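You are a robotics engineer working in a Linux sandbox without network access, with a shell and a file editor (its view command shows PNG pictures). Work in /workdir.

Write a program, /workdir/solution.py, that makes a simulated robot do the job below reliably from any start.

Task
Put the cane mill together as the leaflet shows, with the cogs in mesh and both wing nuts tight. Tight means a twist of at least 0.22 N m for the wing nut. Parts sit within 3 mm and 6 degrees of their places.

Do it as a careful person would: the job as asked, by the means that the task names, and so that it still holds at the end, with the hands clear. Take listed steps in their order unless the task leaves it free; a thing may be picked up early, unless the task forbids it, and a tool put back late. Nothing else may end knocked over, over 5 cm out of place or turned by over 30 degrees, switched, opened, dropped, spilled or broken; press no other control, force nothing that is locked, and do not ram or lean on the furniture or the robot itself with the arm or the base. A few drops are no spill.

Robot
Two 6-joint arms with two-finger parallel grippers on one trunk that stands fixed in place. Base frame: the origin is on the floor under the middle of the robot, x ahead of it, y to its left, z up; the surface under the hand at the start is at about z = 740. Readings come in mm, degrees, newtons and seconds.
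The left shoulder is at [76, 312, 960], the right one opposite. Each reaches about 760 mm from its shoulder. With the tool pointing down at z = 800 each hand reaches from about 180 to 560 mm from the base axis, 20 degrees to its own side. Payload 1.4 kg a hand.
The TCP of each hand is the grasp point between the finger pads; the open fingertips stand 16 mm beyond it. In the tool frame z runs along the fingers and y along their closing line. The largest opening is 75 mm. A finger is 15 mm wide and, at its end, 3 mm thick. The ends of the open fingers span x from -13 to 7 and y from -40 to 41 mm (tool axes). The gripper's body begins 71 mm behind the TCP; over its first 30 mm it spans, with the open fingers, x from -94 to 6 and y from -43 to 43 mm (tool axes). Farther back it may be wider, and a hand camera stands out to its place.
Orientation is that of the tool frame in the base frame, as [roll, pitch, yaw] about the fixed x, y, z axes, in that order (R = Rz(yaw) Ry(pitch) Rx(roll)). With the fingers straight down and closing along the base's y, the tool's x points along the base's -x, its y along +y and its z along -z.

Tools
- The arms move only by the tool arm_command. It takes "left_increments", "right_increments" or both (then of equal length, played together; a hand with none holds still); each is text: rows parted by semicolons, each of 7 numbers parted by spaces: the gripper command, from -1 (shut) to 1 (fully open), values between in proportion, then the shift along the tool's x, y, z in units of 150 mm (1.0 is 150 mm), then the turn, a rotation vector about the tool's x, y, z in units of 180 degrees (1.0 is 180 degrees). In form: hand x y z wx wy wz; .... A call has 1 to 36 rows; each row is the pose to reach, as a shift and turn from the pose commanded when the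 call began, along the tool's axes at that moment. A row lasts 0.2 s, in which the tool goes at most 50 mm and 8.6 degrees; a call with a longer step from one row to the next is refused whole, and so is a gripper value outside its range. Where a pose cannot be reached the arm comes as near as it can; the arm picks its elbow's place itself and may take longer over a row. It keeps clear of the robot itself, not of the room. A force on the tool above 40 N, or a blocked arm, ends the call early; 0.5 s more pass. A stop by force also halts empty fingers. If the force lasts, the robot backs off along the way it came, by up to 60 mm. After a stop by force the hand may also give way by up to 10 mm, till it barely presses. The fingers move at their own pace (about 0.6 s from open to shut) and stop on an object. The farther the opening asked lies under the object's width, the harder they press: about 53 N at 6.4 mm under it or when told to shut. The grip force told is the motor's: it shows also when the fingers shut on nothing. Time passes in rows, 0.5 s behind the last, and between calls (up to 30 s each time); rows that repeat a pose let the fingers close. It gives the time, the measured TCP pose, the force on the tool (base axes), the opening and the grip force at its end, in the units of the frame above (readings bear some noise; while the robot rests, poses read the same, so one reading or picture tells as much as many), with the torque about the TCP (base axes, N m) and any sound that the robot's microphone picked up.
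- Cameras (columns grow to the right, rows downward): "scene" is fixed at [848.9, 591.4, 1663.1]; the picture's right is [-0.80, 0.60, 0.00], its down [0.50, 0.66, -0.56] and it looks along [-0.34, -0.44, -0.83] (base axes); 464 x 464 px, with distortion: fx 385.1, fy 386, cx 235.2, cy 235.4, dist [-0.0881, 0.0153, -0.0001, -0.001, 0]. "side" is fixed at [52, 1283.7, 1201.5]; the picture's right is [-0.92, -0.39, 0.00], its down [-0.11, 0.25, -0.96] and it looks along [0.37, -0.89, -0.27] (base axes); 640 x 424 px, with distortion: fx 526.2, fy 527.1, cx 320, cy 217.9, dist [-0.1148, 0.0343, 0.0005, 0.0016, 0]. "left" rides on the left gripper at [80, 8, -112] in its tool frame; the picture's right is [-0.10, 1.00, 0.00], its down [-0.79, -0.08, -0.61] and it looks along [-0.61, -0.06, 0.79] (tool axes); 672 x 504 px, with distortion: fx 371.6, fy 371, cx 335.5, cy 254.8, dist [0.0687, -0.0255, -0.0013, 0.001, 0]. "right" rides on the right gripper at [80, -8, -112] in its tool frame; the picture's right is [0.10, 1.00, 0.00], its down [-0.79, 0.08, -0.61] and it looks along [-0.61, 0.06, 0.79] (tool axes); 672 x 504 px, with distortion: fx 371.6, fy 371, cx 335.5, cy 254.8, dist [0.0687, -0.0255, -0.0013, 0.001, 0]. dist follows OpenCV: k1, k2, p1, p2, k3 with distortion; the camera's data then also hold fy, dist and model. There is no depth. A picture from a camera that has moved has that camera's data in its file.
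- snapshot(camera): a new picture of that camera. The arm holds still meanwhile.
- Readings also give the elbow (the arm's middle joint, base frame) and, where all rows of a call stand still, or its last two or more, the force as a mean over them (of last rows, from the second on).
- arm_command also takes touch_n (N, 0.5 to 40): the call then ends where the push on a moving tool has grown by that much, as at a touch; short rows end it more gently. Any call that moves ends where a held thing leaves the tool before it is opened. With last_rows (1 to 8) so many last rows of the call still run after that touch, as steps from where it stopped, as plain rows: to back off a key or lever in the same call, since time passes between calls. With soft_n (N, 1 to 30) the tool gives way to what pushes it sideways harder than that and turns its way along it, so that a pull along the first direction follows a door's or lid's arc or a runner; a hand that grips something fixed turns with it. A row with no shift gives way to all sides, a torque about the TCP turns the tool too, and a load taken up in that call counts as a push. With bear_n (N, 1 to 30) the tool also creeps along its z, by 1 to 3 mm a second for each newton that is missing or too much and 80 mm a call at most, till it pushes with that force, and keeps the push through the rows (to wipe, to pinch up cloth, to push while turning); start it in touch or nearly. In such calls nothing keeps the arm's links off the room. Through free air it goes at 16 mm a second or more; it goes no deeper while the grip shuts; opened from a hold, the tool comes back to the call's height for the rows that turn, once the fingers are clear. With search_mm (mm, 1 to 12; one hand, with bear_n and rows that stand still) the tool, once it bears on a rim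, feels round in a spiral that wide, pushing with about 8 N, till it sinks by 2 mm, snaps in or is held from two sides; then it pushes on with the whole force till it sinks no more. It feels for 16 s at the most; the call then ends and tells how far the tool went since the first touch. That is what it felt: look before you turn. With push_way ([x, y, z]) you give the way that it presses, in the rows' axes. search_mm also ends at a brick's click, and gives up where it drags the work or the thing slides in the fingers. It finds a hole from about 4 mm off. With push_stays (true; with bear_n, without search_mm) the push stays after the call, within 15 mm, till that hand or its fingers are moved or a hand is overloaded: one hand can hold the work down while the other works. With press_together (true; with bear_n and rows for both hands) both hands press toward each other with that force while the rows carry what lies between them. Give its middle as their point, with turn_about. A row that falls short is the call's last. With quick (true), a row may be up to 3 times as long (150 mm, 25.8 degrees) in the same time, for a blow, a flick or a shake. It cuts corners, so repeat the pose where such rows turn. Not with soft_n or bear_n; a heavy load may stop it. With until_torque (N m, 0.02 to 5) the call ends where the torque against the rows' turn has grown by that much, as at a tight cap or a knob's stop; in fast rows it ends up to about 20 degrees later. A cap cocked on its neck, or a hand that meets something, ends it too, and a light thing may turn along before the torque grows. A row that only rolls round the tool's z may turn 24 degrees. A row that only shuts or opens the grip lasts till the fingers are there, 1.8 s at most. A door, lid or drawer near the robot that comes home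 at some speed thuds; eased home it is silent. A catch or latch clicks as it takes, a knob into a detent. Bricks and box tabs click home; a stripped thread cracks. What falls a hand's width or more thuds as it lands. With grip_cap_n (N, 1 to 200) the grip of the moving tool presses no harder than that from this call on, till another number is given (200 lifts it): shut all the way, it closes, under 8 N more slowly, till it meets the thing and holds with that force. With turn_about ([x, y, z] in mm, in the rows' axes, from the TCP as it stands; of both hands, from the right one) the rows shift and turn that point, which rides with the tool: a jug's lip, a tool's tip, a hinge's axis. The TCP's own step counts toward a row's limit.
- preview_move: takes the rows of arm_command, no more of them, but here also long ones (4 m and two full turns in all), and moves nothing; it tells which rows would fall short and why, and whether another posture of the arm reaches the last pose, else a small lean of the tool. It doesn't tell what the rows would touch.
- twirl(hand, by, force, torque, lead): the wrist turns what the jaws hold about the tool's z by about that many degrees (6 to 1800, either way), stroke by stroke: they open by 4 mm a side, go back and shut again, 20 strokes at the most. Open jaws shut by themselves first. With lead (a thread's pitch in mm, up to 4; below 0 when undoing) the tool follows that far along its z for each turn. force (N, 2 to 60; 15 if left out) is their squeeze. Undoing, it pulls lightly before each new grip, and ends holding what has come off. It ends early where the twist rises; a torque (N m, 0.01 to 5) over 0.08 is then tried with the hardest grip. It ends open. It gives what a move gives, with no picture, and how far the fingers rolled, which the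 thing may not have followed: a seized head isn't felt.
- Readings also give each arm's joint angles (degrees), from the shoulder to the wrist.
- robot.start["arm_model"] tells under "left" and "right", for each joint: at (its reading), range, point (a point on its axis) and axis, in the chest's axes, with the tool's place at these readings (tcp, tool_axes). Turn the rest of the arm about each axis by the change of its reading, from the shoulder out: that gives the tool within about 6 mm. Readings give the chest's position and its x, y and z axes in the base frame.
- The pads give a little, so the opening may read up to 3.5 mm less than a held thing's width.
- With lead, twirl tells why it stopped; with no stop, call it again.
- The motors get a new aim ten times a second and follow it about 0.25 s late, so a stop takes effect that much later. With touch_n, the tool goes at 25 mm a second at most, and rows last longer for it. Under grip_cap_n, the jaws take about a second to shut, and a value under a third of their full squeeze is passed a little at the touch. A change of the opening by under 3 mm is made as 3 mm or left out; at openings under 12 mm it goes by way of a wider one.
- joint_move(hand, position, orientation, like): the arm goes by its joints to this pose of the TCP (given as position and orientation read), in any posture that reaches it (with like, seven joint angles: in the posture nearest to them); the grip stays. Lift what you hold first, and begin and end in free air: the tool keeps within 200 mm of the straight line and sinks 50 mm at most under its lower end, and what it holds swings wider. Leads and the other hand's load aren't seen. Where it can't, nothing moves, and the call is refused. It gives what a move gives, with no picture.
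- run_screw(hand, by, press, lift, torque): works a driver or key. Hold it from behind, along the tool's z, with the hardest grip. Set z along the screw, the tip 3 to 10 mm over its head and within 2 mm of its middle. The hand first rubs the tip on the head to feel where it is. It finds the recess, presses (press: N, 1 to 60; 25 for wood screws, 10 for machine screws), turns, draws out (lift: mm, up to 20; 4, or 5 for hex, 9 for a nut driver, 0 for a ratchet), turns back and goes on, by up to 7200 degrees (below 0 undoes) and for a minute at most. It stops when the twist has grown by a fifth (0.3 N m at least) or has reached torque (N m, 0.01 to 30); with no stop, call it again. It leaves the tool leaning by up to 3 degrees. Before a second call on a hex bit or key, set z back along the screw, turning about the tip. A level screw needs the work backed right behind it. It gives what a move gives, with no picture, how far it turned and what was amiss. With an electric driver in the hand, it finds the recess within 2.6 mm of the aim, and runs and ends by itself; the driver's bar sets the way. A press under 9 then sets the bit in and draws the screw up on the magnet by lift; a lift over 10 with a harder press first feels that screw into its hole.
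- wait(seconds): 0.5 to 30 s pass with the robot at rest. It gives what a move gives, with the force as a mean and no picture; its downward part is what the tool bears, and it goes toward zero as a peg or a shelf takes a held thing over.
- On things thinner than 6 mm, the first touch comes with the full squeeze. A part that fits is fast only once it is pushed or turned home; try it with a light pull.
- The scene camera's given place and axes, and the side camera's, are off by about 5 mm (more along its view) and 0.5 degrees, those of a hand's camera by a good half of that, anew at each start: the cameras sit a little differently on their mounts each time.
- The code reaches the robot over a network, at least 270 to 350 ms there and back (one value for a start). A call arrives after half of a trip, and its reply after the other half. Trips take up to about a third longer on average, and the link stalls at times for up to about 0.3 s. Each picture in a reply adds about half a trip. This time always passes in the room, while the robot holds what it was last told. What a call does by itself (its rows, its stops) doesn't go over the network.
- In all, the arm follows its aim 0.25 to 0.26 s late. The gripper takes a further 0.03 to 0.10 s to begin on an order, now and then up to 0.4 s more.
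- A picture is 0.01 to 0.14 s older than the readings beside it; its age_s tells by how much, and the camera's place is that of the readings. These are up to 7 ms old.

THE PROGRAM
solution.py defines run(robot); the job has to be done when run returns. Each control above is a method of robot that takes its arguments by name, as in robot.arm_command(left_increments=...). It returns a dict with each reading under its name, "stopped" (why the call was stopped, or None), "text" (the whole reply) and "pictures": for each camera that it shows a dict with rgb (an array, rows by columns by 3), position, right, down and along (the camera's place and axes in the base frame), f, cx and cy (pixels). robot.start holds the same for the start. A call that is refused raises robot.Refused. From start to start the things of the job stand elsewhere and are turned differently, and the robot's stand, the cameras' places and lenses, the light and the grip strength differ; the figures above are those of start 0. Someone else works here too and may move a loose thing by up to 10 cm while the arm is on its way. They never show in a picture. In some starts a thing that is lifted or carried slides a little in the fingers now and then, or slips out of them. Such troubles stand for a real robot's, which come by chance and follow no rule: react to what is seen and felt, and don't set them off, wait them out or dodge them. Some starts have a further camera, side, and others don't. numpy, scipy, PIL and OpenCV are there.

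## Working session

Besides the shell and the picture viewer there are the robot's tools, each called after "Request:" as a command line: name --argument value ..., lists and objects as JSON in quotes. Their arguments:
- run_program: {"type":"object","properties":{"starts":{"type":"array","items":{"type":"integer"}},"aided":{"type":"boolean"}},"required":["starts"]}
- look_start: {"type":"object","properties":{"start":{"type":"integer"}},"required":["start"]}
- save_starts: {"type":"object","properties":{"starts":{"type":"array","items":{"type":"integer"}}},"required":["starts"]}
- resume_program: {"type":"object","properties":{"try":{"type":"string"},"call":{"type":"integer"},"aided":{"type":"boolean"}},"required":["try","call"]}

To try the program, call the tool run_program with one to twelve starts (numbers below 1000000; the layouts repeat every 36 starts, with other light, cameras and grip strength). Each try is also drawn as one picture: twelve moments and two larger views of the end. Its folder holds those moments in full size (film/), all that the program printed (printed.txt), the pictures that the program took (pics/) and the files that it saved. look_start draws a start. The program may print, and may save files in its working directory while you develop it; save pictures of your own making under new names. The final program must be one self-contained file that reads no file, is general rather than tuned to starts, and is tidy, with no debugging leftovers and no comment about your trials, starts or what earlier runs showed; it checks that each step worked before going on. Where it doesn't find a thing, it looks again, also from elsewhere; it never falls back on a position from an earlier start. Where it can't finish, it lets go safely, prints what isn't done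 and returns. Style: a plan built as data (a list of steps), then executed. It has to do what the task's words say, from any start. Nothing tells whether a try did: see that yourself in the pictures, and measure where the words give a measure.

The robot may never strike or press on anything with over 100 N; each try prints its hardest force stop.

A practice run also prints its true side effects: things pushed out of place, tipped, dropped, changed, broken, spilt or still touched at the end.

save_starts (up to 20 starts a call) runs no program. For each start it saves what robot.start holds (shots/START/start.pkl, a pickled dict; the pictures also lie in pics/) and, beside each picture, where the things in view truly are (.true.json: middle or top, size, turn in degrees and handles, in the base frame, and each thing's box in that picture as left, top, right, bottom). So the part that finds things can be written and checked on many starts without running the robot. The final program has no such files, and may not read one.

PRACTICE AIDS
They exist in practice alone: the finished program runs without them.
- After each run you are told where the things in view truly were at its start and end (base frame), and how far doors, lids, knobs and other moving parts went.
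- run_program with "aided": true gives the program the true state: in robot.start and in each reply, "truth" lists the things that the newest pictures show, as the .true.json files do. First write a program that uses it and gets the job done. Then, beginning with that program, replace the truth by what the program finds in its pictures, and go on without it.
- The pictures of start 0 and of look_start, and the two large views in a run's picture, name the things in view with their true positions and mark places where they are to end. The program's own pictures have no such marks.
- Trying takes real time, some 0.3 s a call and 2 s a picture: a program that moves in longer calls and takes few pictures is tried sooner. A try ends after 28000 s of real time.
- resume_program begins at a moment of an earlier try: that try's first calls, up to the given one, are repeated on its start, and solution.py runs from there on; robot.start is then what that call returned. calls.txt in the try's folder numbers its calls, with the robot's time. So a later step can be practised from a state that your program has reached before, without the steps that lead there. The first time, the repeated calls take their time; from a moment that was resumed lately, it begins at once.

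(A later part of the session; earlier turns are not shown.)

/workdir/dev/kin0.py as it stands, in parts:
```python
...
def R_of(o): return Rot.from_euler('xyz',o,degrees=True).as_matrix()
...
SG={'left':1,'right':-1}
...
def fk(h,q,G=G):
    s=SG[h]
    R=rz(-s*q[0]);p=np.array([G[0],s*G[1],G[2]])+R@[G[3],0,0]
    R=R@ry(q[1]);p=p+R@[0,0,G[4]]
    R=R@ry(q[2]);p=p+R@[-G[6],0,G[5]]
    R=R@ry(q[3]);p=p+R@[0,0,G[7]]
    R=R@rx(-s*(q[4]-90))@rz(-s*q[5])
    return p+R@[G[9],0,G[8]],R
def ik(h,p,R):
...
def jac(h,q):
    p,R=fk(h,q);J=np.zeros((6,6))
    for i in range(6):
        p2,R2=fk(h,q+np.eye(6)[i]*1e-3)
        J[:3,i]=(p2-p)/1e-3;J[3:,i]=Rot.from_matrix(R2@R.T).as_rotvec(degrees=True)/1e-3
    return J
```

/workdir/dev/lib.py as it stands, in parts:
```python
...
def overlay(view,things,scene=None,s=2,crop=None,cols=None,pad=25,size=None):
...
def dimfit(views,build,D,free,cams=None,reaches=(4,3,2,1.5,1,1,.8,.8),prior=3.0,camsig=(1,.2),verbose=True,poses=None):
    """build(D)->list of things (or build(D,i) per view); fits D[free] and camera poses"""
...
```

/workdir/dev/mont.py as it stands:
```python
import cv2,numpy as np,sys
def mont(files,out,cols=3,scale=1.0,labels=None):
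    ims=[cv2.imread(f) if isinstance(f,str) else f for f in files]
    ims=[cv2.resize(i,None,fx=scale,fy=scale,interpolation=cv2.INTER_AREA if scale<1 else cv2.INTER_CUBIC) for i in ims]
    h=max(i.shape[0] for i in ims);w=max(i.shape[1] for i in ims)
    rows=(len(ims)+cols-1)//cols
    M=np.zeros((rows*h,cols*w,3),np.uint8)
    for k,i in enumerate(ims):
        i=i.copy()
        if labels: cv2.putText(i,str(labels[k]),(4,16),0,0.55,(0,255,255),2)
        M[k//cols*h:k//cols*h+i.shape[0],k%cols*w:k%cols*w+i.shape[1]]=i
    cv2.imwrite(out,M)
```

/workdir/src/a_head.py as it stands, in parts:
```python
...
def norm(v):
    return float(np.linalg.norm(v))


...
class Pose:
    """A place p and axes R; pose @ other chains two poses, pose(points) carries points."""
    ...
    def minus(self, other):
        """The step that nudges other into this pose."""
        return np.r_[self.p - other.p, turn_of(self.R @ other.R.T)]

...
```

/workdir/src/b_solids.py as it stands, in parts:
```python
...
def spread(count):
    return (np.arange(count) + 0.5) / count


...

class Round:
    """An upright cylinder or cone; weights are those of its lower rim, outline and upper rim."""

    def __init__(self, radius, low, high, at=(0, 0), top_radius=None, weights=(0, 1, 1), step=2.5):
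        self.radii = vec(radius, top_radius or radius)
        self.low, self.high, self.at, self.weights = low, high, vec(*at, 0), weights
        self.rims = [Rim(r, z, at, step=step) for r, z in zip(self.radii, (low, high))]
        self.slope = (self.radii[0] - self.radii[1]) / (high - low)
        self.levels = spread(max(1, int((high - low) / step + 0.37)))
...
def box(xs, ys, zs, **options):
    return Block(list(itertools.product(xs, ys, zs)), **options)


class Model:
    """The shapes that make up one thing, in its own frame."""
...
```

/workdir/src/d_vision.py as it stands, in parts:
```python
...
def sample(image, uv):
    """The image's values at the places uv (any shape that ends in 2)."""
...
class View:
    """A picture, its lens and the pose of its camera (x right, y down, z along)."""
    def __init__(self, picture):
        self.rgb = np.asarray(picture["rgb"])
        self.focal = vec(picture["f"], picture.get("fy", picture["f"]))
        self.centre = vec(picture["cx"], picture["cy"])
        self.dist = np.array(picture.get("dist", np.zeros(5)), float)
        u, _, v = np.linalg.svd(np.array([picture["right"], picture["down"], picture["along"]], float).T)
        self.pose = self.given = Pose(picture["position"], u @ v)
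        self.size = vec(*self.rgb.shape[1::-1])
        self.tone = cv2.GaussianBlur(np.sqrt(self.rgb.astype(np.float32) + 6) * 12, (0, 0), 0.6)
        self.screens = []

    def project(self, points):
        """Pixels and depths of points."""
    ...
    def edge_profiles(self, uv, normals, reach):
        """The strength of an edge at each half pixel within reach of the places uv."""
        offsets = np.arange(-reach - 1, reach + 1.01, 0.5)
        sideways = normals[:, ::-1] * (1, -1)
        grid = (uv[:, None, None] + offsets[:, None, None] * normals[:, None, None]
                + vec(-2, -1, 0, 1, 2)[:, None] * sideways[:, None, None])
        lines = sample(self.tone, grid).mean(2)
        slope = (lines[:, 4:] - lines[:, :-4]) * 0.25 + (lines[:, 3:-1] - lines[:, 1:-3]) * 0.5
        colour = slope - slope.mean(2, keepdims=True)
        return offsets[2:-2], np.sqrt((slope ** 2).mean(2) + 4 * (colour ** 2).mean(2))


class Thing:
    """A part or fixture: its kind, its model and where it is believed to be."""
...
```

```bash
cd /workdir/dev; cat > t1.py <<'E'
from lib import *
from kin0 import *
log=pickle.load(open('../runs/008_start0/log.pkl','rb'))
S=[e for e in log if e[0]=='snap']
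mont([S[i][2]['rgb'][:,:,::-1] for i in (0,5,7,8,9,10,2,3,4)],'m1.png',3)
for h in SG:
  for e in log:
    if e[0]=='move' and e[1] and e[1][0]=='press' and e[1][1] not in(25,0,80):
        r=e[3];q=ik(h,r[h+'_position'],R_of(r[h+'_orientation']))[0];J=jac(h,q);J[:3]*=180/np.pi/1000
        print(h[0],e[1][1],r[h+'_position'],'err',e[2][h][-1]-q,r.get(h+'_mean force'),'tau',-J[:3].T@r.get(h+'_mean force',r[h+'_wrist_force']),r[h+'_moment'])
L=[e for e in pickle.load(open('../runs/005_start0/log.pkl','rb')) if e[0]=='snap']
for e in L[:4]+L[16:20]:
    h=e[1];v=View(e[2]);T=Pose(e[3][h+'_position'],R_of(e[3][h+'_orientation']));F=fk(h,np.delete(e[3][h+'_joint angles'],2))
    print((T.inv()@v.pose).p,T.p-F[0],(Pose(*F).inv()@v.pose).p)
E
python3 t1.py
```

```text
l 35 [346.8, 401.3, 758.9] err [-0.18  0.71  0.25 -0.52 -0.66 -0.5 ] [0.36, 0.05, 0.89] tau [-0.02  0.32  0.32  0.12  0.02  0.  ] [-0.04, 0.0, 0.0]
l 45 [346.4, 401.0, 750.3] err [-0.2   1.01  0.37 -1.17 -0.63 -0.49] [-0.84, -0.28, 4.44] tau [ 0.    1.07  0.39 -0.04  0.01 -0.01] [0.0, 0.02, -0.01]
l 55 [346.7, 400.6, 750.1] err [-0.29  3.18  0.63 -3.59 -0.63 -0.48] [-4.78, -1.34, 16.49] tau [ 0.1   3.64  0.7  -0.55  0.   -0.05] [0.01, 0.03, -0.03]
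l 65 [345.8, 400.7, 748.7] err [-0.25  5.21  0.7  -5.87 -0.72 -0.52] [-10.39, -3.17, 31.99] tau [ 0.14  6.76  0.73 -1.39  0.03 -0.12] [-0.02, 0.06, -0.03]
l 75 [346.7, 401.9, 750.0] err [-0.14  7.81  0.69 -8.14 -0.77 -0.45] [-11.98, -4.86, 38.81] tau [-0.17  8.32  1.09 -1.57  0.21 -0.19] [-0.01, 0.0, -0.01]
l 35 [573.5, 541.0, 798.7] err [-0.1   5.37  1.18 -5.95  0.    0.49] [0.28, 0.14, 0.8] tau [ 0.    0.49  0.39  0.18 -0.    0.  ] [-0.02, 0.04, -0.05]
l 45 [573.8, 541.2, 788.5] err [-0.09  5.45  1.06 -6.    0.01  0.5 ] [0.0, -0.21, 1.36] tau [-0.11  0.73  0.44  0.17  0.03 -0.01] [-0.01, 0.01, -0.02]
l 55 [573.6, 541.1, 778.1] err [-0.09  5.62  0.59 -5.71  0.01  0.5 ] [-0.05, -0.09, 0.84] tau [-0.03  0.44  0.26  0.1   0.01 -0.  ] [-0.06, 0.02, -0.01]
l 65 [573.7, 541.3, 767.7] err [-0.07  5.72  0.28 -5.5   0.02  0.51] [0.13, -0.27, 1.23] tau [-0.17  0.67  0.42  0.17  0.05 -0.01] [-0.03, 0.07, -0.01]
l 75 [573.8, 541.5, 758.2] err [-0.06  5.93 -0.02 -5.4   0.03  0.52] [0.52, -0.14, 1.46] tau [-0.2   0.88  0.64  0.29  0.06 -0.01] [-0.01, 0.03, -0.02]
l 85 [572.9, 541.3, 747.3] err [-0.03  6.09 -0.59 -5.11  0.05  0.54] [0.15, 0.09, 0.82] tau [ 0.01  0.49  0.34  0.15 -0.    0.  ] [-0.03, 0.07, -0.03]
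l 95 [574.2, 541.8, 741.4] err [-0.08  6.72 -1.01 -4.9  -0.08  0.5 ] [-2.75, -1.39, 3.65] tau [-0.05  1.33  0.07 -0.1   0.01 -0.  ] [-0.01, 0.06, -0.02]
l 65 [569.9, 539.2, 743.2] err [-0.11  2.67  0.31 -3.67 -0.02  0.49] [1.94, 0.79, -1.75] tau [-0.06 -0.5   0.2   0.19  0.02 -0.  ] [-0.02, -0.04, -0.03]
l 50 [570.9, 539.7, 761.0] err [-0.11  2.82  0.59 -3.81 -0.02  0.49] [2.06, 0.88, -1.35] tau [-0.04 -0.29  0.35  0.27  0.01 -0.  ] [0.0, -0.03, -0.07]
l 35 [568.7, 539.2, 773.5] err [-0.07  2.57  0.71 -4.18 -0.07  0.45] [1.77, 0.53, -1.15] tau [-0.15 -0.28  0.26  0.22  0.05 -0.01] [0.04, -0.02, 0.0]
r 35 [335.7, -239.0, 761.2] err [ 0.18  0.84  0.81 -0.76  0.45  0.68] [-0.17, 0.24, 0.83] tau [-0.08  0.19  0.06 -0.06  0.05 -0.01] [0.0, 0.02, 0.0]
r 45 [335.7, -238.4, 754.8] err [ 0.08  1.42  1.   -1.63  0.47  0.58] [0.28, -0.13, 5.66] tau [ 0.05  1.54  0.82 -0.17  0.02  0.  ] [0.01, 0.04, 0.0]
r 55 [335.9, -238.4, 754.1] err [ 0.09  3.09  1.22 -3.51  0.47  0.59] [-0.45, -0.09, 13.12] tau [-0.    3.35  1.45 -0.63  0.12 -0.  ] [0.02, 0.1, 0.01]
r 65 [336.2, -238.5, 753.5] err [ 0.09  4.58  1.72 -5.82  0.42  0.59] [-1.21, -0.96, 22.05] tau [ 0.19  5.51  2.15 -1.24  0.08  0.03] [-0.04, 0.01, 0.05]
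r 75 [336.0, -238.3, 755.1] err [ 0.08  6.49  2.18 -8.58  0.49  0.68] [-1.7, -1.3, 28.08] tau [ 0.25  6.98  2.66 -1.67  0.1   0.05] [-0.01, -0.03, -0.01]
r 35 [572.7, -469.6, 806.0] err [-0.39  4.41  4.66 -7.97  0.08 -0.85] [-0.35, -0.16, 1.29] tau [ 0.14  0.63  0.33  0.07 -0.04  0.01] [-0.02, 0.05, -0.03]
r 45 [572.0, -469.7, 796.0] err [-0.35  4.75  4.13 -7.88  0.1  -0.81] [-0.05, 0.0, 1.46] tau [0.01 0.75 0.46 0.14 0.   0.  ] [-0.02, 0.03, -0.01]
r 55 [571.4, -469.6, 785.2] err [-0.34  5.03  3.43 -7.46  0.11 -0.8 ] [0.22, -0.23, 1.04] tau [ 0.08  0.59  0.43  0.17 -0.02  0.01] [0.03, 0.04, -0.03]
r 65 [572.3, -470.2, 776.1] err [-0.31  5.24  3.27 -7.41  0.13 -0.78] [0.06, 0.56, 1.36] tau [-0.3   0.68  0.39  0.12  0.1  -0.02] [0.02, 0.02, -0.04]
r 75 [572.7, -470.6, 766.7] err [-0.28  5.46  3.03 -7.4   0.15 -0.76] [0.13, 0.36, 1.0] tau [-0.21  0.52  0.32  0.11  0.07 -0.02] [0.02, 0.05, -0.02]
r 85 [572.7, -469.6, 757.2] err [-0.38  5.78  2.63 -7.4   0.14 -0.75] [-0.46, -0.25, 1.86] tau [ 0.21  0.9   0.45  0.12 -0.05  0.02] [0.0, 0.05, 0.0]
r 95 [573.0, -469.7, 756.2] err [-0.38  7.15  2.39 -8.54  0.14 -0.75] [-3.11, 0.5, 6.64] tau [ 0.27  2.82  0.93  0.02 -0.05  0.01] [0.02, 0.11, 0.01]
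r 65 [573.1, -469.6, 758.1] err [-0.39  2.86  3.04 -4.81  0.14 -0.77] [0.23, -0.46, 1.39] tau [ 0.2   0.8   0.57  0.23 -0.06  0.02] [-0.01, -0.03, 0.01]
r 50 [563.8, -466.5, 758.8] err [-0.38  1.39  3.18 -5.98  0.17 -0.75] [1.23, -0.42, -1.07] tau [ 0.01 -0.28  0.15  0.19 -0.01  0.  ] [-0.01, -0.05, 0.0]
r 35 [562.0, -466.0, 774.8] err [-0.37  1.57  3.11 -6.29  0.17 -0.74] [0.27, -0.15, -1.78] tau [ 0.03 -0.85 -0.44 -0.1  -0.02  0.  ] [-0.02, -0.03, -0.01]
[  81.21    8.11 -111.77] [ 0.29 -0.27  0.35] [  81.05    7.81 -111.74]
[  80.69    7.3  -111.37] [-0.14 -0.12 -0.34] [  80.74    7.3  -111.08]
[  81.      8.33 -111.44] [ 0.24  0.25 -0.36] [  80.84    8.36 -111.01]
[  80.99    7.94 -111.4 ] [ 0.28  0.04 -0.15] [  80.88    8.08 -111.09]
[  81.08    7.41 -111.23] [ 0.35 -0.02  0.34] [  80.71    7.65 -111.45]
[  81.04    7.51 -111.22] [ 0.13 -0.17 -0.33] [  81.02    7.37 -110.88]
[  80.75    7.81 -111.69] [-0.13 -0.13 -0.18] [  80.91    7.51 -111.5 ]
[  81.04    7.37 -111.53] [ 0.24 -0.23 -0.04] [  80.77    7.46 -111.36]
```

View /workdir/dev/m1.png

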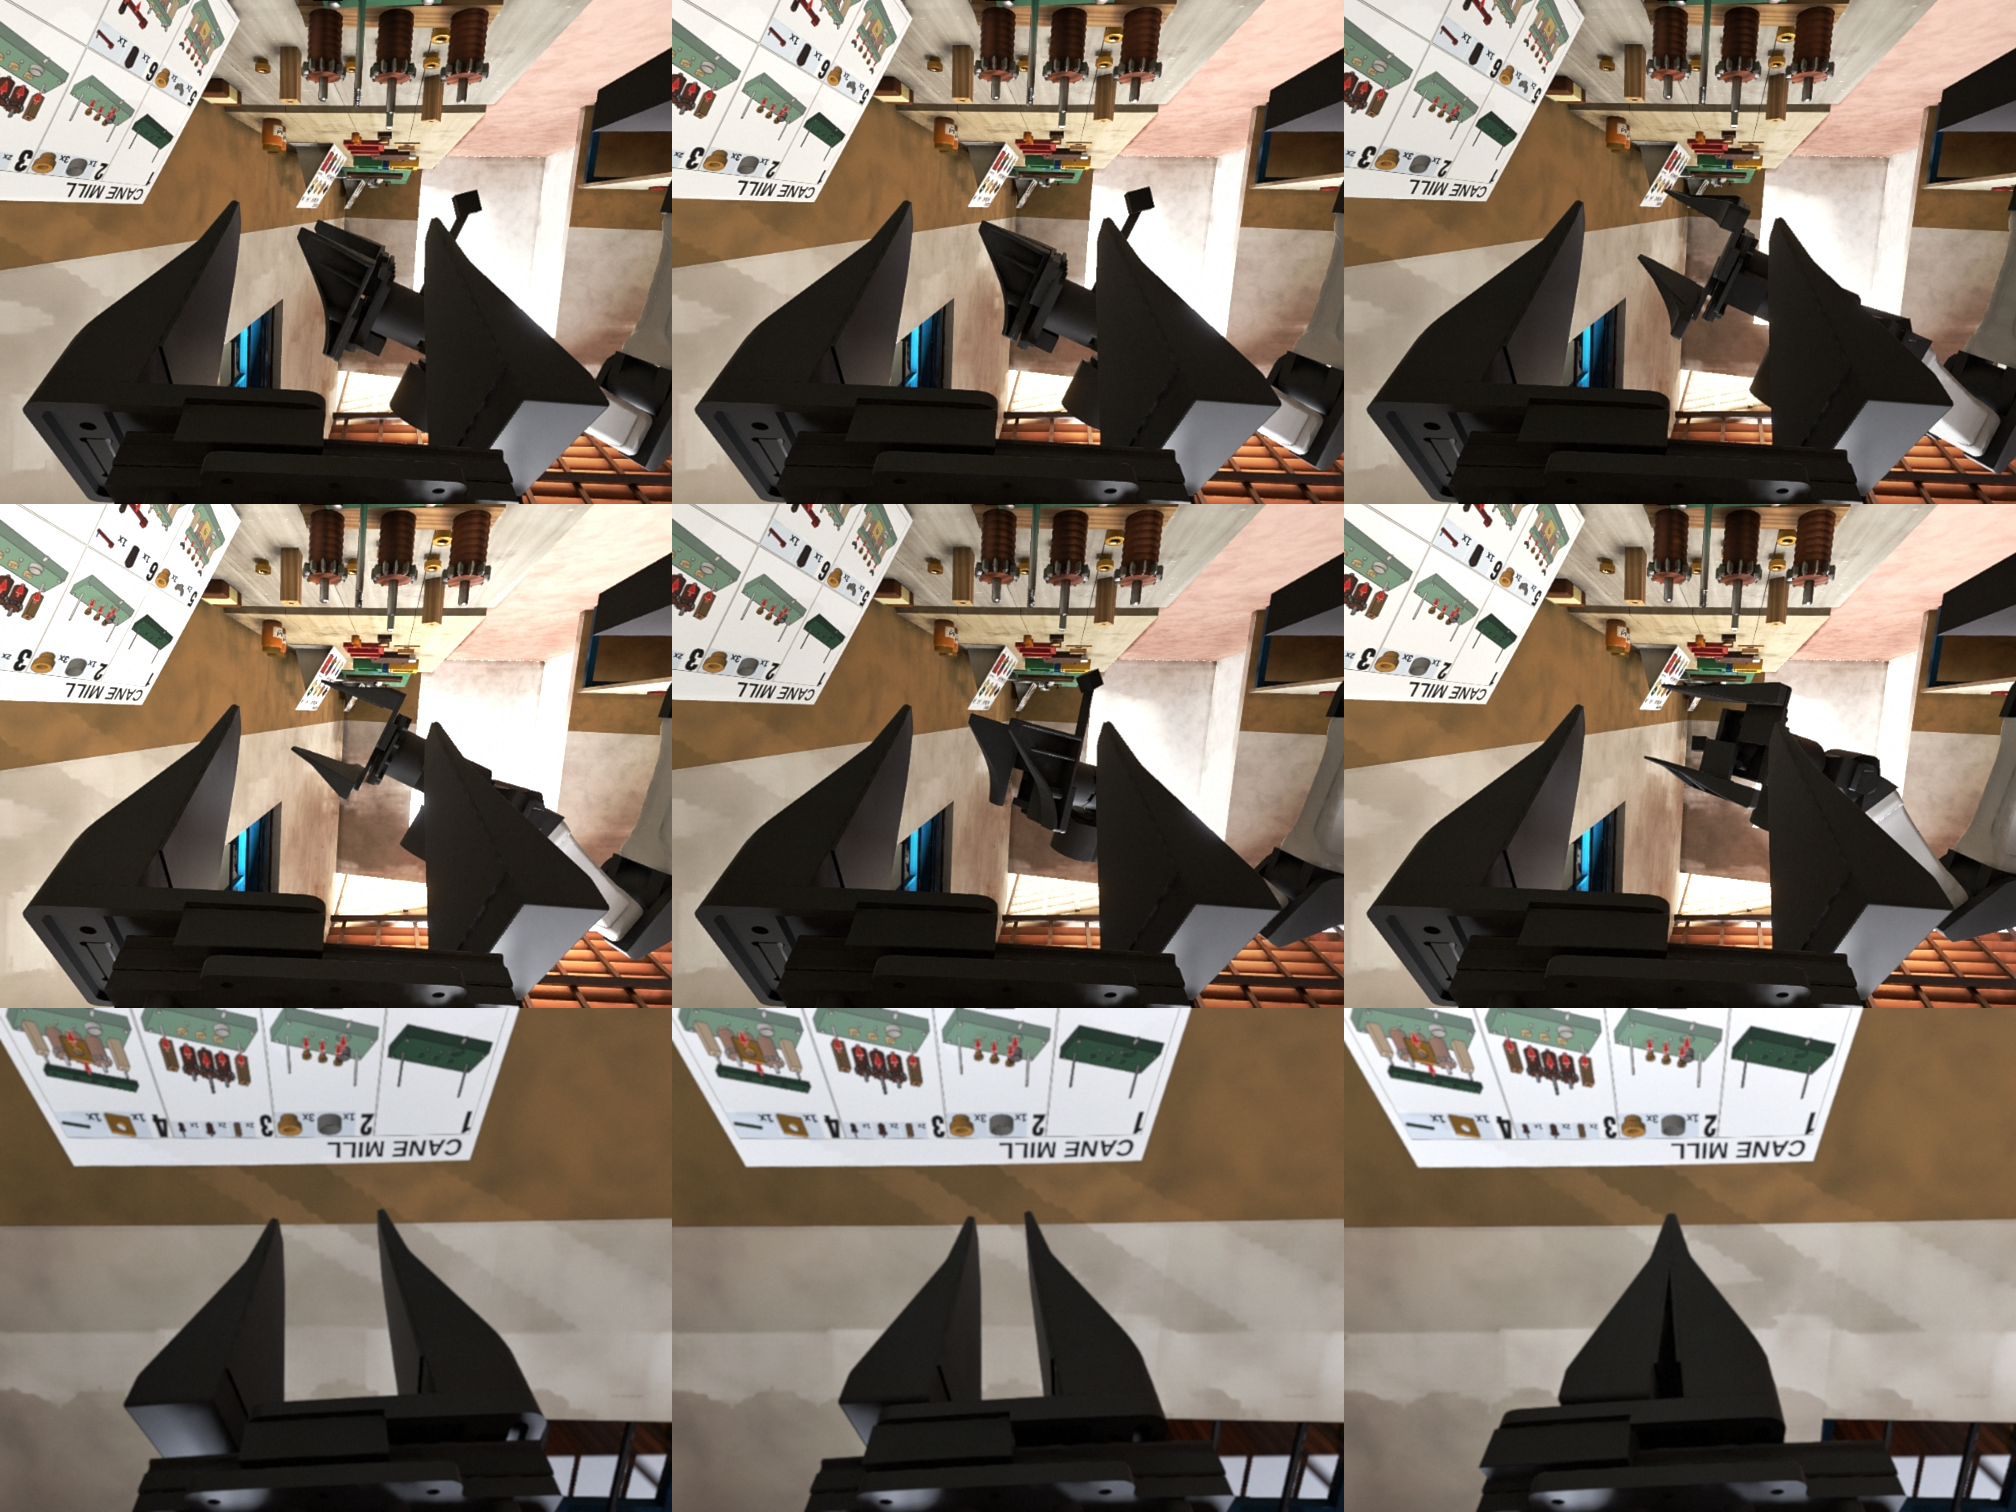

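```bash
cd /workdir/dev; cat > t1.py <<'E'
from lib import *
from kin0 import R_of
log=pickle.load(open('../runs/008_start0/log.pkl','rb'))
S=[e for e in log if e[0]=='snap']
U=[S[i] for i in (6,1,2,3)]
R0=np.array([[-0.0977,-0.7869,-0.6093],[0.9952,-0.0775,-0.0596],[-0.0003,-0.6122,0.7907]])
c=vec(78.3,10.3,-110)
rows=[]
for phi in [29.5,30,30.5,31,31.5,32,32.5,33,34,35,36,38,40,42,45,48,51,54,57,60]:
    B=[];W=[]
    for e in U:
        v=View(e[2]);v.pose=Pose(c,R0);w=e[3]['left_width'];s=np.arange(-1.1,1.1,0.0005)
        d=np.c_[np.full_like(s,-np.sin(np.radians(phi))),s,np.full_like(s,np.cos(np.radians(phi)))]
        uv=v.project(c+d*100)[0];g=sample(v.rgb.astype(np.float32),uv);m=(g[:,0]<(75 if phi<36 else 80))
        m=np.convolve(m,np.ones(5),'same')>2;ch=np.flatnonzero(np.diff(m.astype(int)))
        if len(ch)==4:B.append(s[ch]);W.append(w)
    if len(B)<3:print(phi,'-',len(B));continue
    B=np.array(B);W=np.array(W);o=[]
    for k,sg in enumerate((-1,-1,1,1)):
        a,b=np.polyfit(sg*W/2,B[:,k],1);rho=1/a
        o.append(vec(c[0]-rho*np.sin(np.radians(phi)),b*rho+c[1],c[2]+rho*np.cos(np.radians(phi))))
    print(phi,len(B),*np.round(o,1))
im=S[5][2]['rgb'][180:380,270:500,::-1].astype(float);im2=S[8][2]['rgb'][160:320,270:440,::-1].astype(float)
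mont([(255*(i/255)**.6).astype(np.uint8) for i in(im,im2)],'m1.png',2,4)
E
python3 t1.py
```

```text
29.5 - 0
30 4 [ 9.  -1.8 10. ] [ 3.1 -2.5 20.3] [ 7.1  0.8 13.3] [ 6.3  2.4 14.6]
30.5 4 [ 7.4 -3.1 10.3] [ 3.9 -0.8 16.4] [ 5.  -0.  14.5] [ 6.4  3.2 12.1]
31 4 [ 6.5 -3.8  9.4] [ 3.6 -0.4 14.3] [ 3.5 -0.  14.5] [6.3 3.6 9.8]
31.5 4 [ 7.2 -3.8  6. ] [ 1.5 -0.7 15.3] [ 1.9 -0.  14.7] [6.4 4.  7.4]
32 4 [ 7.1 -4.2  3.9] [-0.  -0.8 15.4] [-0.4  0.2 16. ] [6.4 4.4 5.1]
32.5 4 [ 7.2 -4.5  1.7] [-1.5 -0.8 15.3] [-1.9  0.3 15.9] [6.6 4.7 2.6]
33 4 [ 7.1 -5.  -0.4] [-2.9 -0.8 15.1] [-2.8  0.3 14.9] [6.6 5.1 0.4]
34 4 [ 7.1 -5.7 -4.4] [-5.8 -0.9 14.6] [-5.6  0.3 14.4] [ 6.   5.9 -2.8]
35 4 [ 7.1 -6.4 -8.3] [-7.7 -0.9 12.8] [-7.7  0.4 12.9] [ 5.9  6.7 -6.6]
36 4 [  7.2  -7.1 -12.1] [-9.1 -0.7 10.4] [-9.6  0.4 11. ] [  6.1   7.4 -10.6]
38 4 [  7.5  -9.5 -19.4] [-12.9  -0.8   6.7] [-12.9   0.3   6.8] [  6.3   9.8 -17.9]
40 4 [  7.5 -12.1 -25.7] [-15.9  -0.6   2.3] [-16.3   0.2   2.7] [  6.2  12.6 -24.1]
42 4 [  7.5 -14.5 -31.3] [-19.2  -0.7  -1.8] [-20.1   0.4  -0.8] [  6.3  15.  -30.1]
45 4 [  7.7 -17.7 -39.4] [-24.4  -1.   -7.3] [-25.2   0.8  -6.5] [  6.3  18.5 -38. ]
48 4 [  7.7 -20.5 -46.5] [-29.5  -1.4 -12.9] [-29.8   1.1 -12.6] [  6.5  21.4 -45.4]
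51 4 [  7.7 -23.2 -52.8] [-34.4  -1.7 -18.8] [-34.7   1.4 -18.5] [  5.8  23.9 -51.3]
54 4 [  7.5 -24.5 -58.6] [-39.8  -2.2 -24.2] [-40.1   1.8 -24. ] [  4.8  24.9 -56.6]
57 4 [  6.7 -24.3 -63.5] [-44.9  -2.4 -30. ] [-45.3   2.1 -29.7] [  4.5  25.1 -62.1]
60 - 2
```

View /workdir/dev/m1.png

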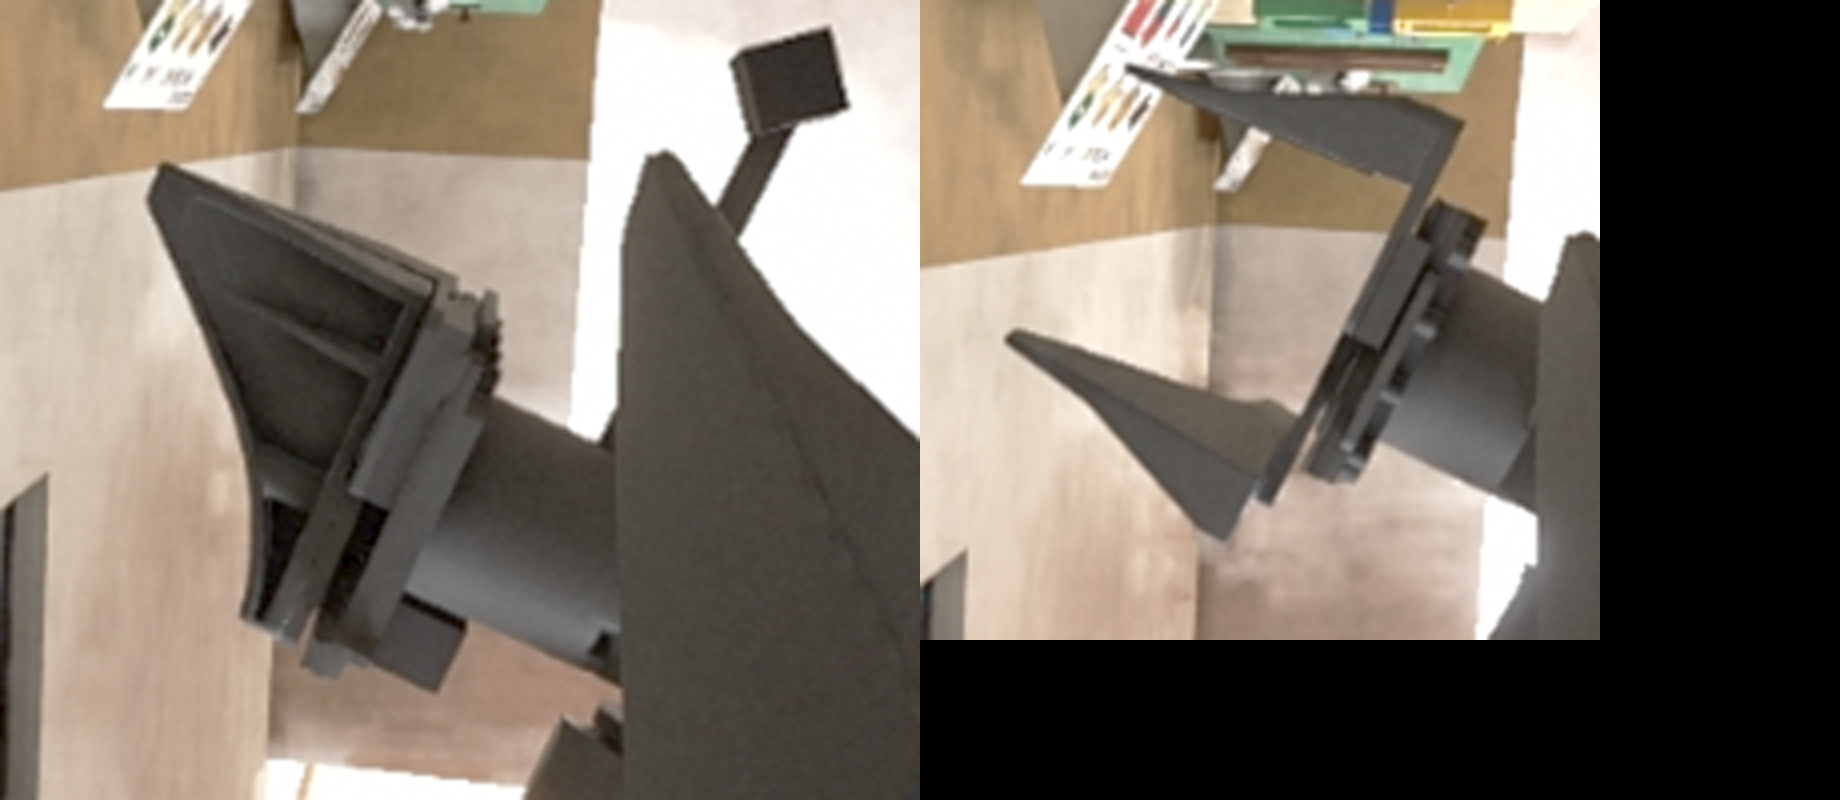

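```bash
cd /workdir/dev; cat > t1.py <<'E'
from lib import *
g=lambda n:cv2.imread(f'../runs/004_start0/pics/{n}.png')
L=[e for e in pickle.load(open('../runs/005_start0/log.pkl','rb')) if e[0]=='snap']
def c(im,x,y,r): return cv2.resize(im[max(0,y-r):y+r,max(0,x-r):x+r],(480,480),interpolation=cv2.INTER_CUBIC)
ims=[c(g('025_left'),150,90,70),c(g('025_left'),300,70,70),c(g('022_left'),480,110,100),c(g('027_left'),155,180,40),c(g('032_right'),397,60,55),c(g('032_right'),258,140,50),c(g('034_right'),297,212,50),c(g('034_right'),297,330,55),c(g('030_right'),135,45,45),c(g('030_right'),355,240,90),c(L[26][2]['rgb'][:,:,::-1].copy(),130,45,40),c(L[30][2]['rgb'][:,:,::-1].copy(),580,160,70)]
mont(ims,'m1.png',4)
E
python3 t1.py
```

```text
(no output)
```

View /workdir/dev/m1.png

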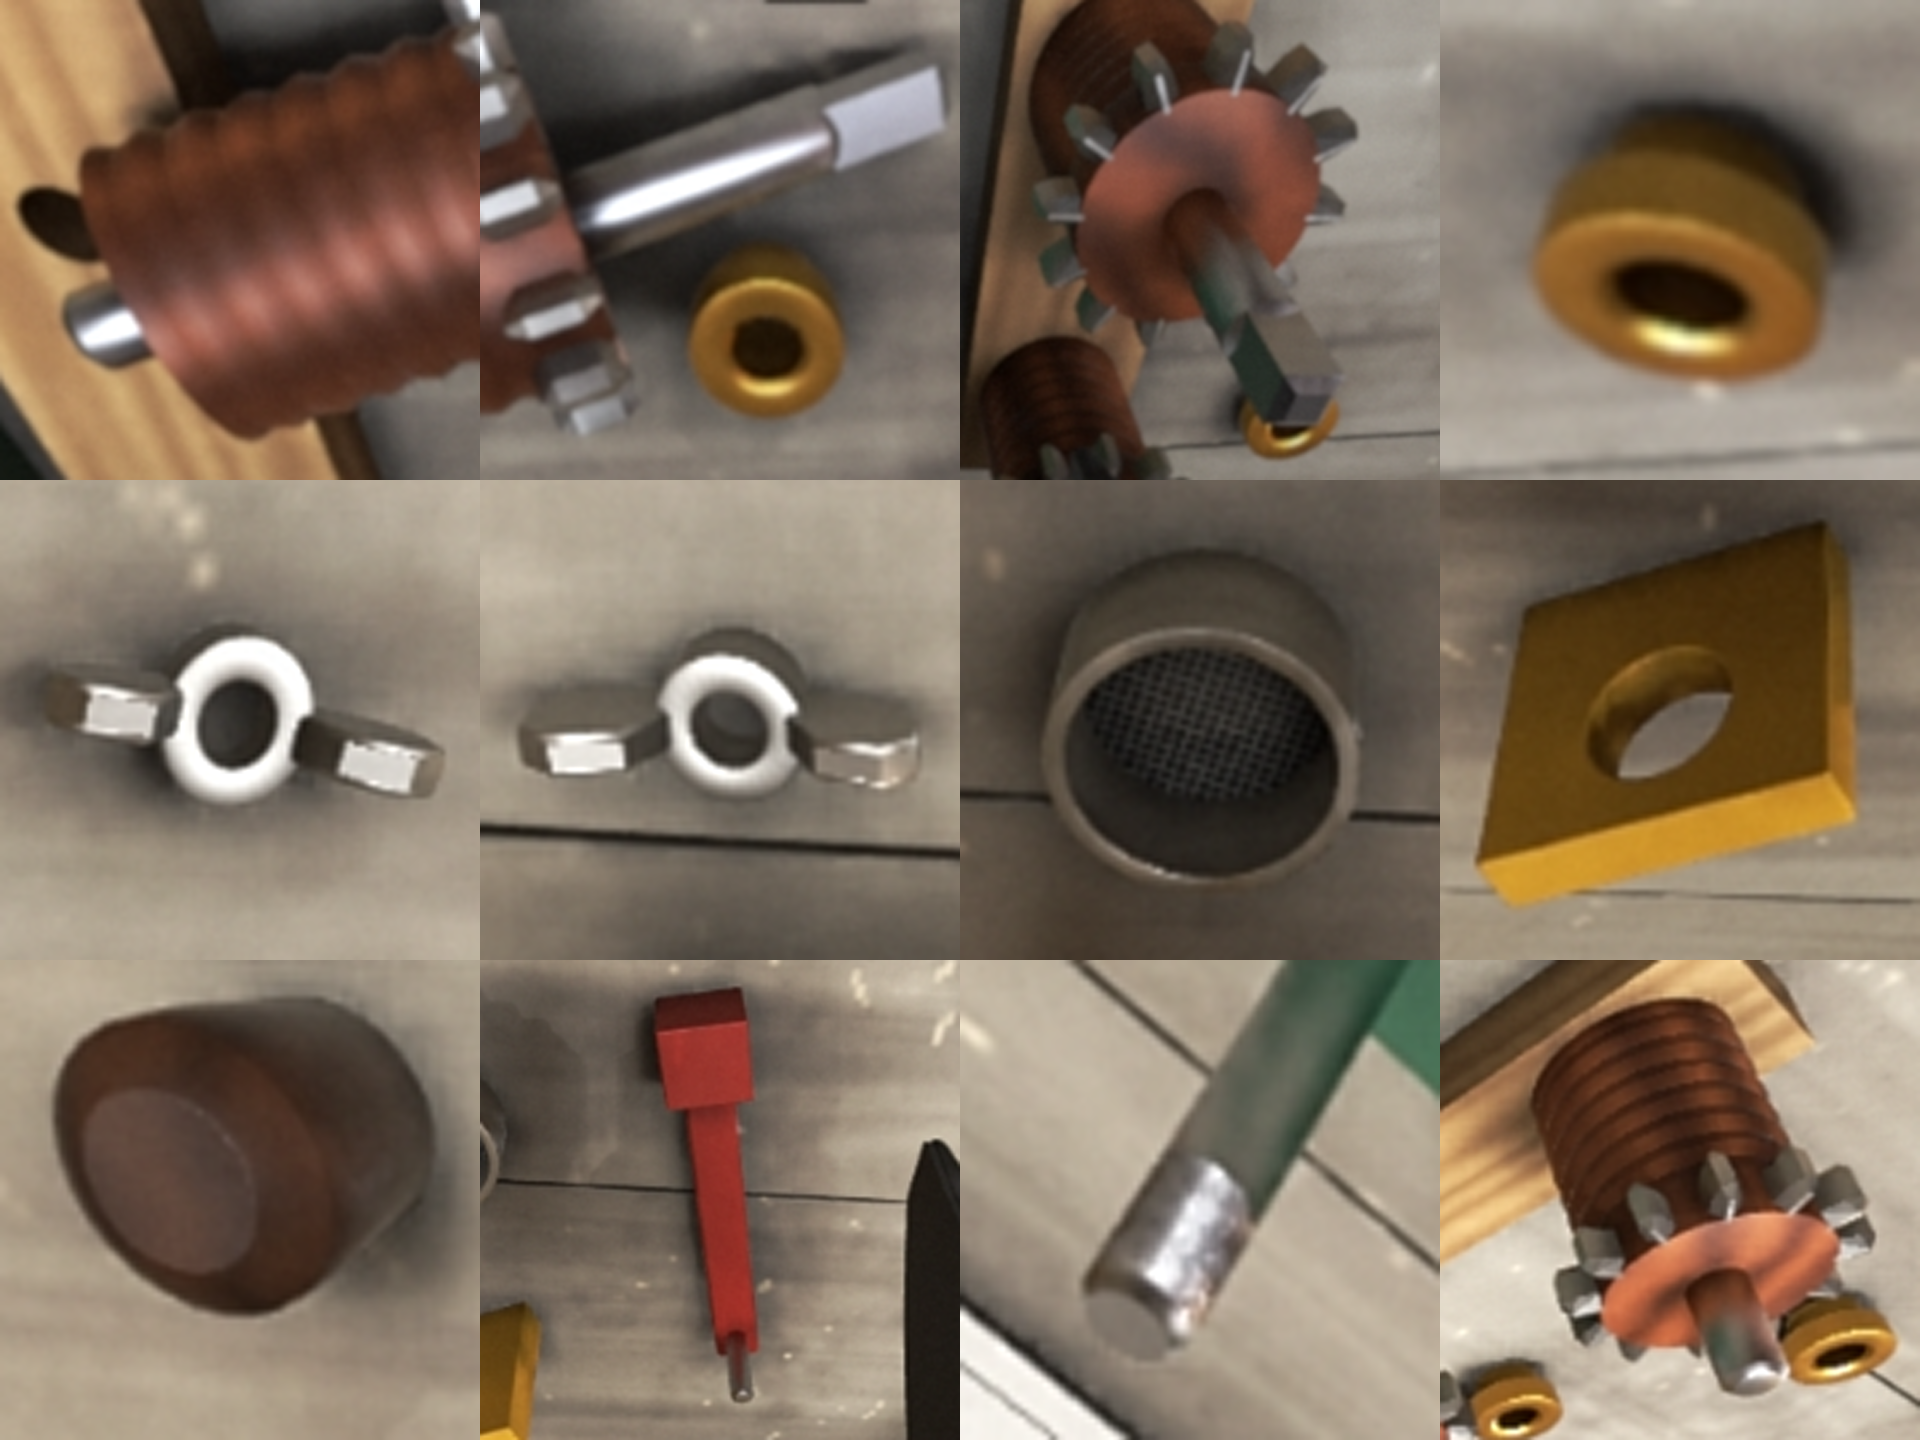

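```bash
cd /workdir/src; python3 - <<'E'
s=open('b_solids.py').read()
s=s.replace('''class Round:''','''class Wire:
    """A bent line that shows as an edge from everywhere and hides nothing."""
    planes = corners = None

    def __init__(self, bends, weight=1.0, step=2.0):
        points, tangents = [], []
        for a, b in zip(np.array(bends[:-1], float), np.array(bends[1:], float)):
            count = max(2, int(norm(b - a) / step + 0.37))
            points.append(a + np.outer(spread(count), b - a))
            tangents.append(np.tile((b - a) / norm(b - a), (count, 1)))
        self.points, self.tangents, self.weight = np.vstack(points), np.vstack(tangents), weight

    def edges(self, eye):
        return self.points, self.tangents, np.full(len(self.points), self.weight)


class Round:''')
open('b_solids.py','w').write(s)
s=open('d_vision.py').read()
s=s.replace("cv2.GaussianBlur(np.sqrt(self.rgb.astype(np.float32) + 6) * 12, (0, 0), 0.6)","cv2.GaussianBlur(self.rgb.astype(np.float32), (0, 0), 0.6)")
s=s.replace('''        colour = slope - slope.mean(2, keepdims=True)
        return offsets[2:-2], np.sqrt((slope ** 2).mean(2) + 4 * (colour ** 2).mean(2))''','''        colour = slope - slope.mean(2, keepdims=True)
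        gain = 6 / np.sqrt(lines.mean((1, 2)) + 6)[:, None]
        return offsets[2:-2], gain * np.sqrt((slope ** 2).mean(2) + 4 * (colour ** 2).mean(2))''')
open('d_vision.py','w').write(s)
E
cd ../dev; python3 fitbed.py; cat > fitfinger.py <<'E'
from lib import *
from kin0 import R_of
def mount(h):
    s=1 if h=='left' else -1
    R=np.array([[-0.0973*s,-0.7869,-0.6094],[0.9953,-0.077*s,-0.0596*s],[0,-0.6123,0.7906]]);u,_,v=np.linalg.svd(R)
    return Pose((80,8*s,-111.2),u@v)
V=[];W=[]
for s in range(36):
    d=pickle.load(open(f'../shots/{s}/start.pkl','rb'))
    for h in('left','right'):
        v=View(d['pictures'][h]);v.pose=mount(h);v.h=h;V.append(v);W.append(75)
OUT=[(6.6,2.6,15),(6.7,7.3,-11.5),(6.9,9.6,-18.6),(7,14.8,-30.7),(7,23.5,-52)]
INN=[(-6,.6,14.5),(-12.9,.55,6.7),(-24.8,.9,-6.9),(-40,2,-24.1)]
D={}
for n,P in(('o',OUT),('i',INN)):
    for k,p in enumerate(P):
        for a,x in zip('xyz',p):D[f'{n}{k}{a}']=x
D.update(tx=6.6,tz=15.5)
def fing(D,w):
    S=[box((0,1),(0,1),(-500,-499),weight=0)]
    for s in(-1,1):
        for n,P in(('o',OUT),('i',INN)): S.append(Wire([(D[f'{n}{k}x'],s*(w/2+D[f'{n}{k}y']),D[f'{n}{k}z']) for k in range(len(P))]))
        S.append(Wire([(D['tx'],s*(w/2+.7),D['tz']),(D['tx'],s*(w/2+2.1),D['tz'])],weight=2))
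    return Model(*S)
def build(D):
    c={w:[Thing('f',Pose(),fing(D,w))] for w in set(W)};return [c[w] for w in W]
dimfit(V,build,D,[],cams=True,camsig=(2.5,.1),reaches=(10,8,6,4,3,2,1.5,1))
P0=[v.pose for v in V]
for rep in range(2):
    for v in V: v.keep=v.pose
    E=np.array([v.pose.minus(mount(v.h)) for v in V]);print(E[0::2].mean(0),E[1::2].mean(0),E.std(0))
    dimfit(V,build,D,[k for k in D if k[-1]=='y' or k=='tz'],cams=True,camsig=(.3,.03),reaches=(1.5,1,1,.8),prior=1)
E=np.array([v.pose.minus(mount(v.h)) for v in V]);print(E[0::2].mean(0),E[1::2].mean(0),E.std(0),E[:2])
T=build(D)
mont([overlay(V[i],T[i],crop=(120,180,560,400),s=2) for i in(0,1,5,8,14,23)],'m1.png',2)
E
python3 fitfinger.py
```

```text
med|res| 0.524 x=516.47(0.01) y=41.60(0.01) z=774.82(0.02) yaw=-90.49(0.01) bx=405.19(0.05) by=-135.85(0.05) byaw=-2.39(0.06)
med|res| 0.111 x=516.91(0.14) y=41.98(0.08) z=773.87(0.19) yaw=-90.60(0.01) xl=146.09(0.09) xr=145.88(0.09) yn=82.51(0.05) yf=46.34(0.04) hr=10.31(0.01) hs=52.34(0.04) sr=22.76(0.02) sx=-46.26(0.04) sy=-54.46(0.04) rr=3.90(0.01) rh=113.98(0.09) rx=112.79(0.07) pr=1.83(0.03) ph=9.03(0.09) px=25.95(0.04) ps=23.14(0.03) py=-44.18(0.06) bx=404.98(0.15) by=-135.02(0.19) byaw=-3.66(0.05) bl=130.73(0.15) bw=22.14(0.09) bh=17.79(0.25) bhr=9.65(0.07) brr=9.17(0.06) brx=110.88(0.26)
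med|res| 0.145 
[ 0.75  0.23 -1.31 -0.04 -0.06  0.  ] [ 1.39  0.22 -2.6   0.02 -0.05 -0.  ] [2.42 1.81 3.4  0.11 0.07 0.05]
med|res| 0.103 o0y=2.83(0.03) o1y=7.45(0.03) o2y=9.81(0.04) o3y=14.87(0.04) o4y=23.74(0.04) i0y=0.63(0.02) i1y=0.48(0.01) i2y=0.94(0.01) i3y=1.98(0.01) tz=15.84(0.15)
[ 0.87  0.23 -1.24 -0.04 -0.06  0.  ] [ 1.5   0.22 -2.53  0.02 -0.05 -0.  ] [2.42 1.81 3.41 0.12 0.08 0.05]
med|res| 0.096 o0y=2.93(0.03) o1y=7.55(0.03) o2y=9.96(0.04) o3y=15.01(0.04) o4y=23.89(0.04) i0y=0.64(0.02) i1y=0.49(0.01) i2y=0.96(0.01) i3y=1.99(0.01) tz=16.26(0.12)
[ 0.97  0.23 -1.17 -0.04 -0.05  0.  ] [ 1.6   0.21 -2.47  0.02 -0.05 -0.  ] [2.42 1.81 3.42 0.12 0.08 0.06] [[-1.59  2.3   0.76 -0.14  0.08  0.01]
 [ 1.66  0.38 -0.94  0.11 -0.08 -0.03]]
```

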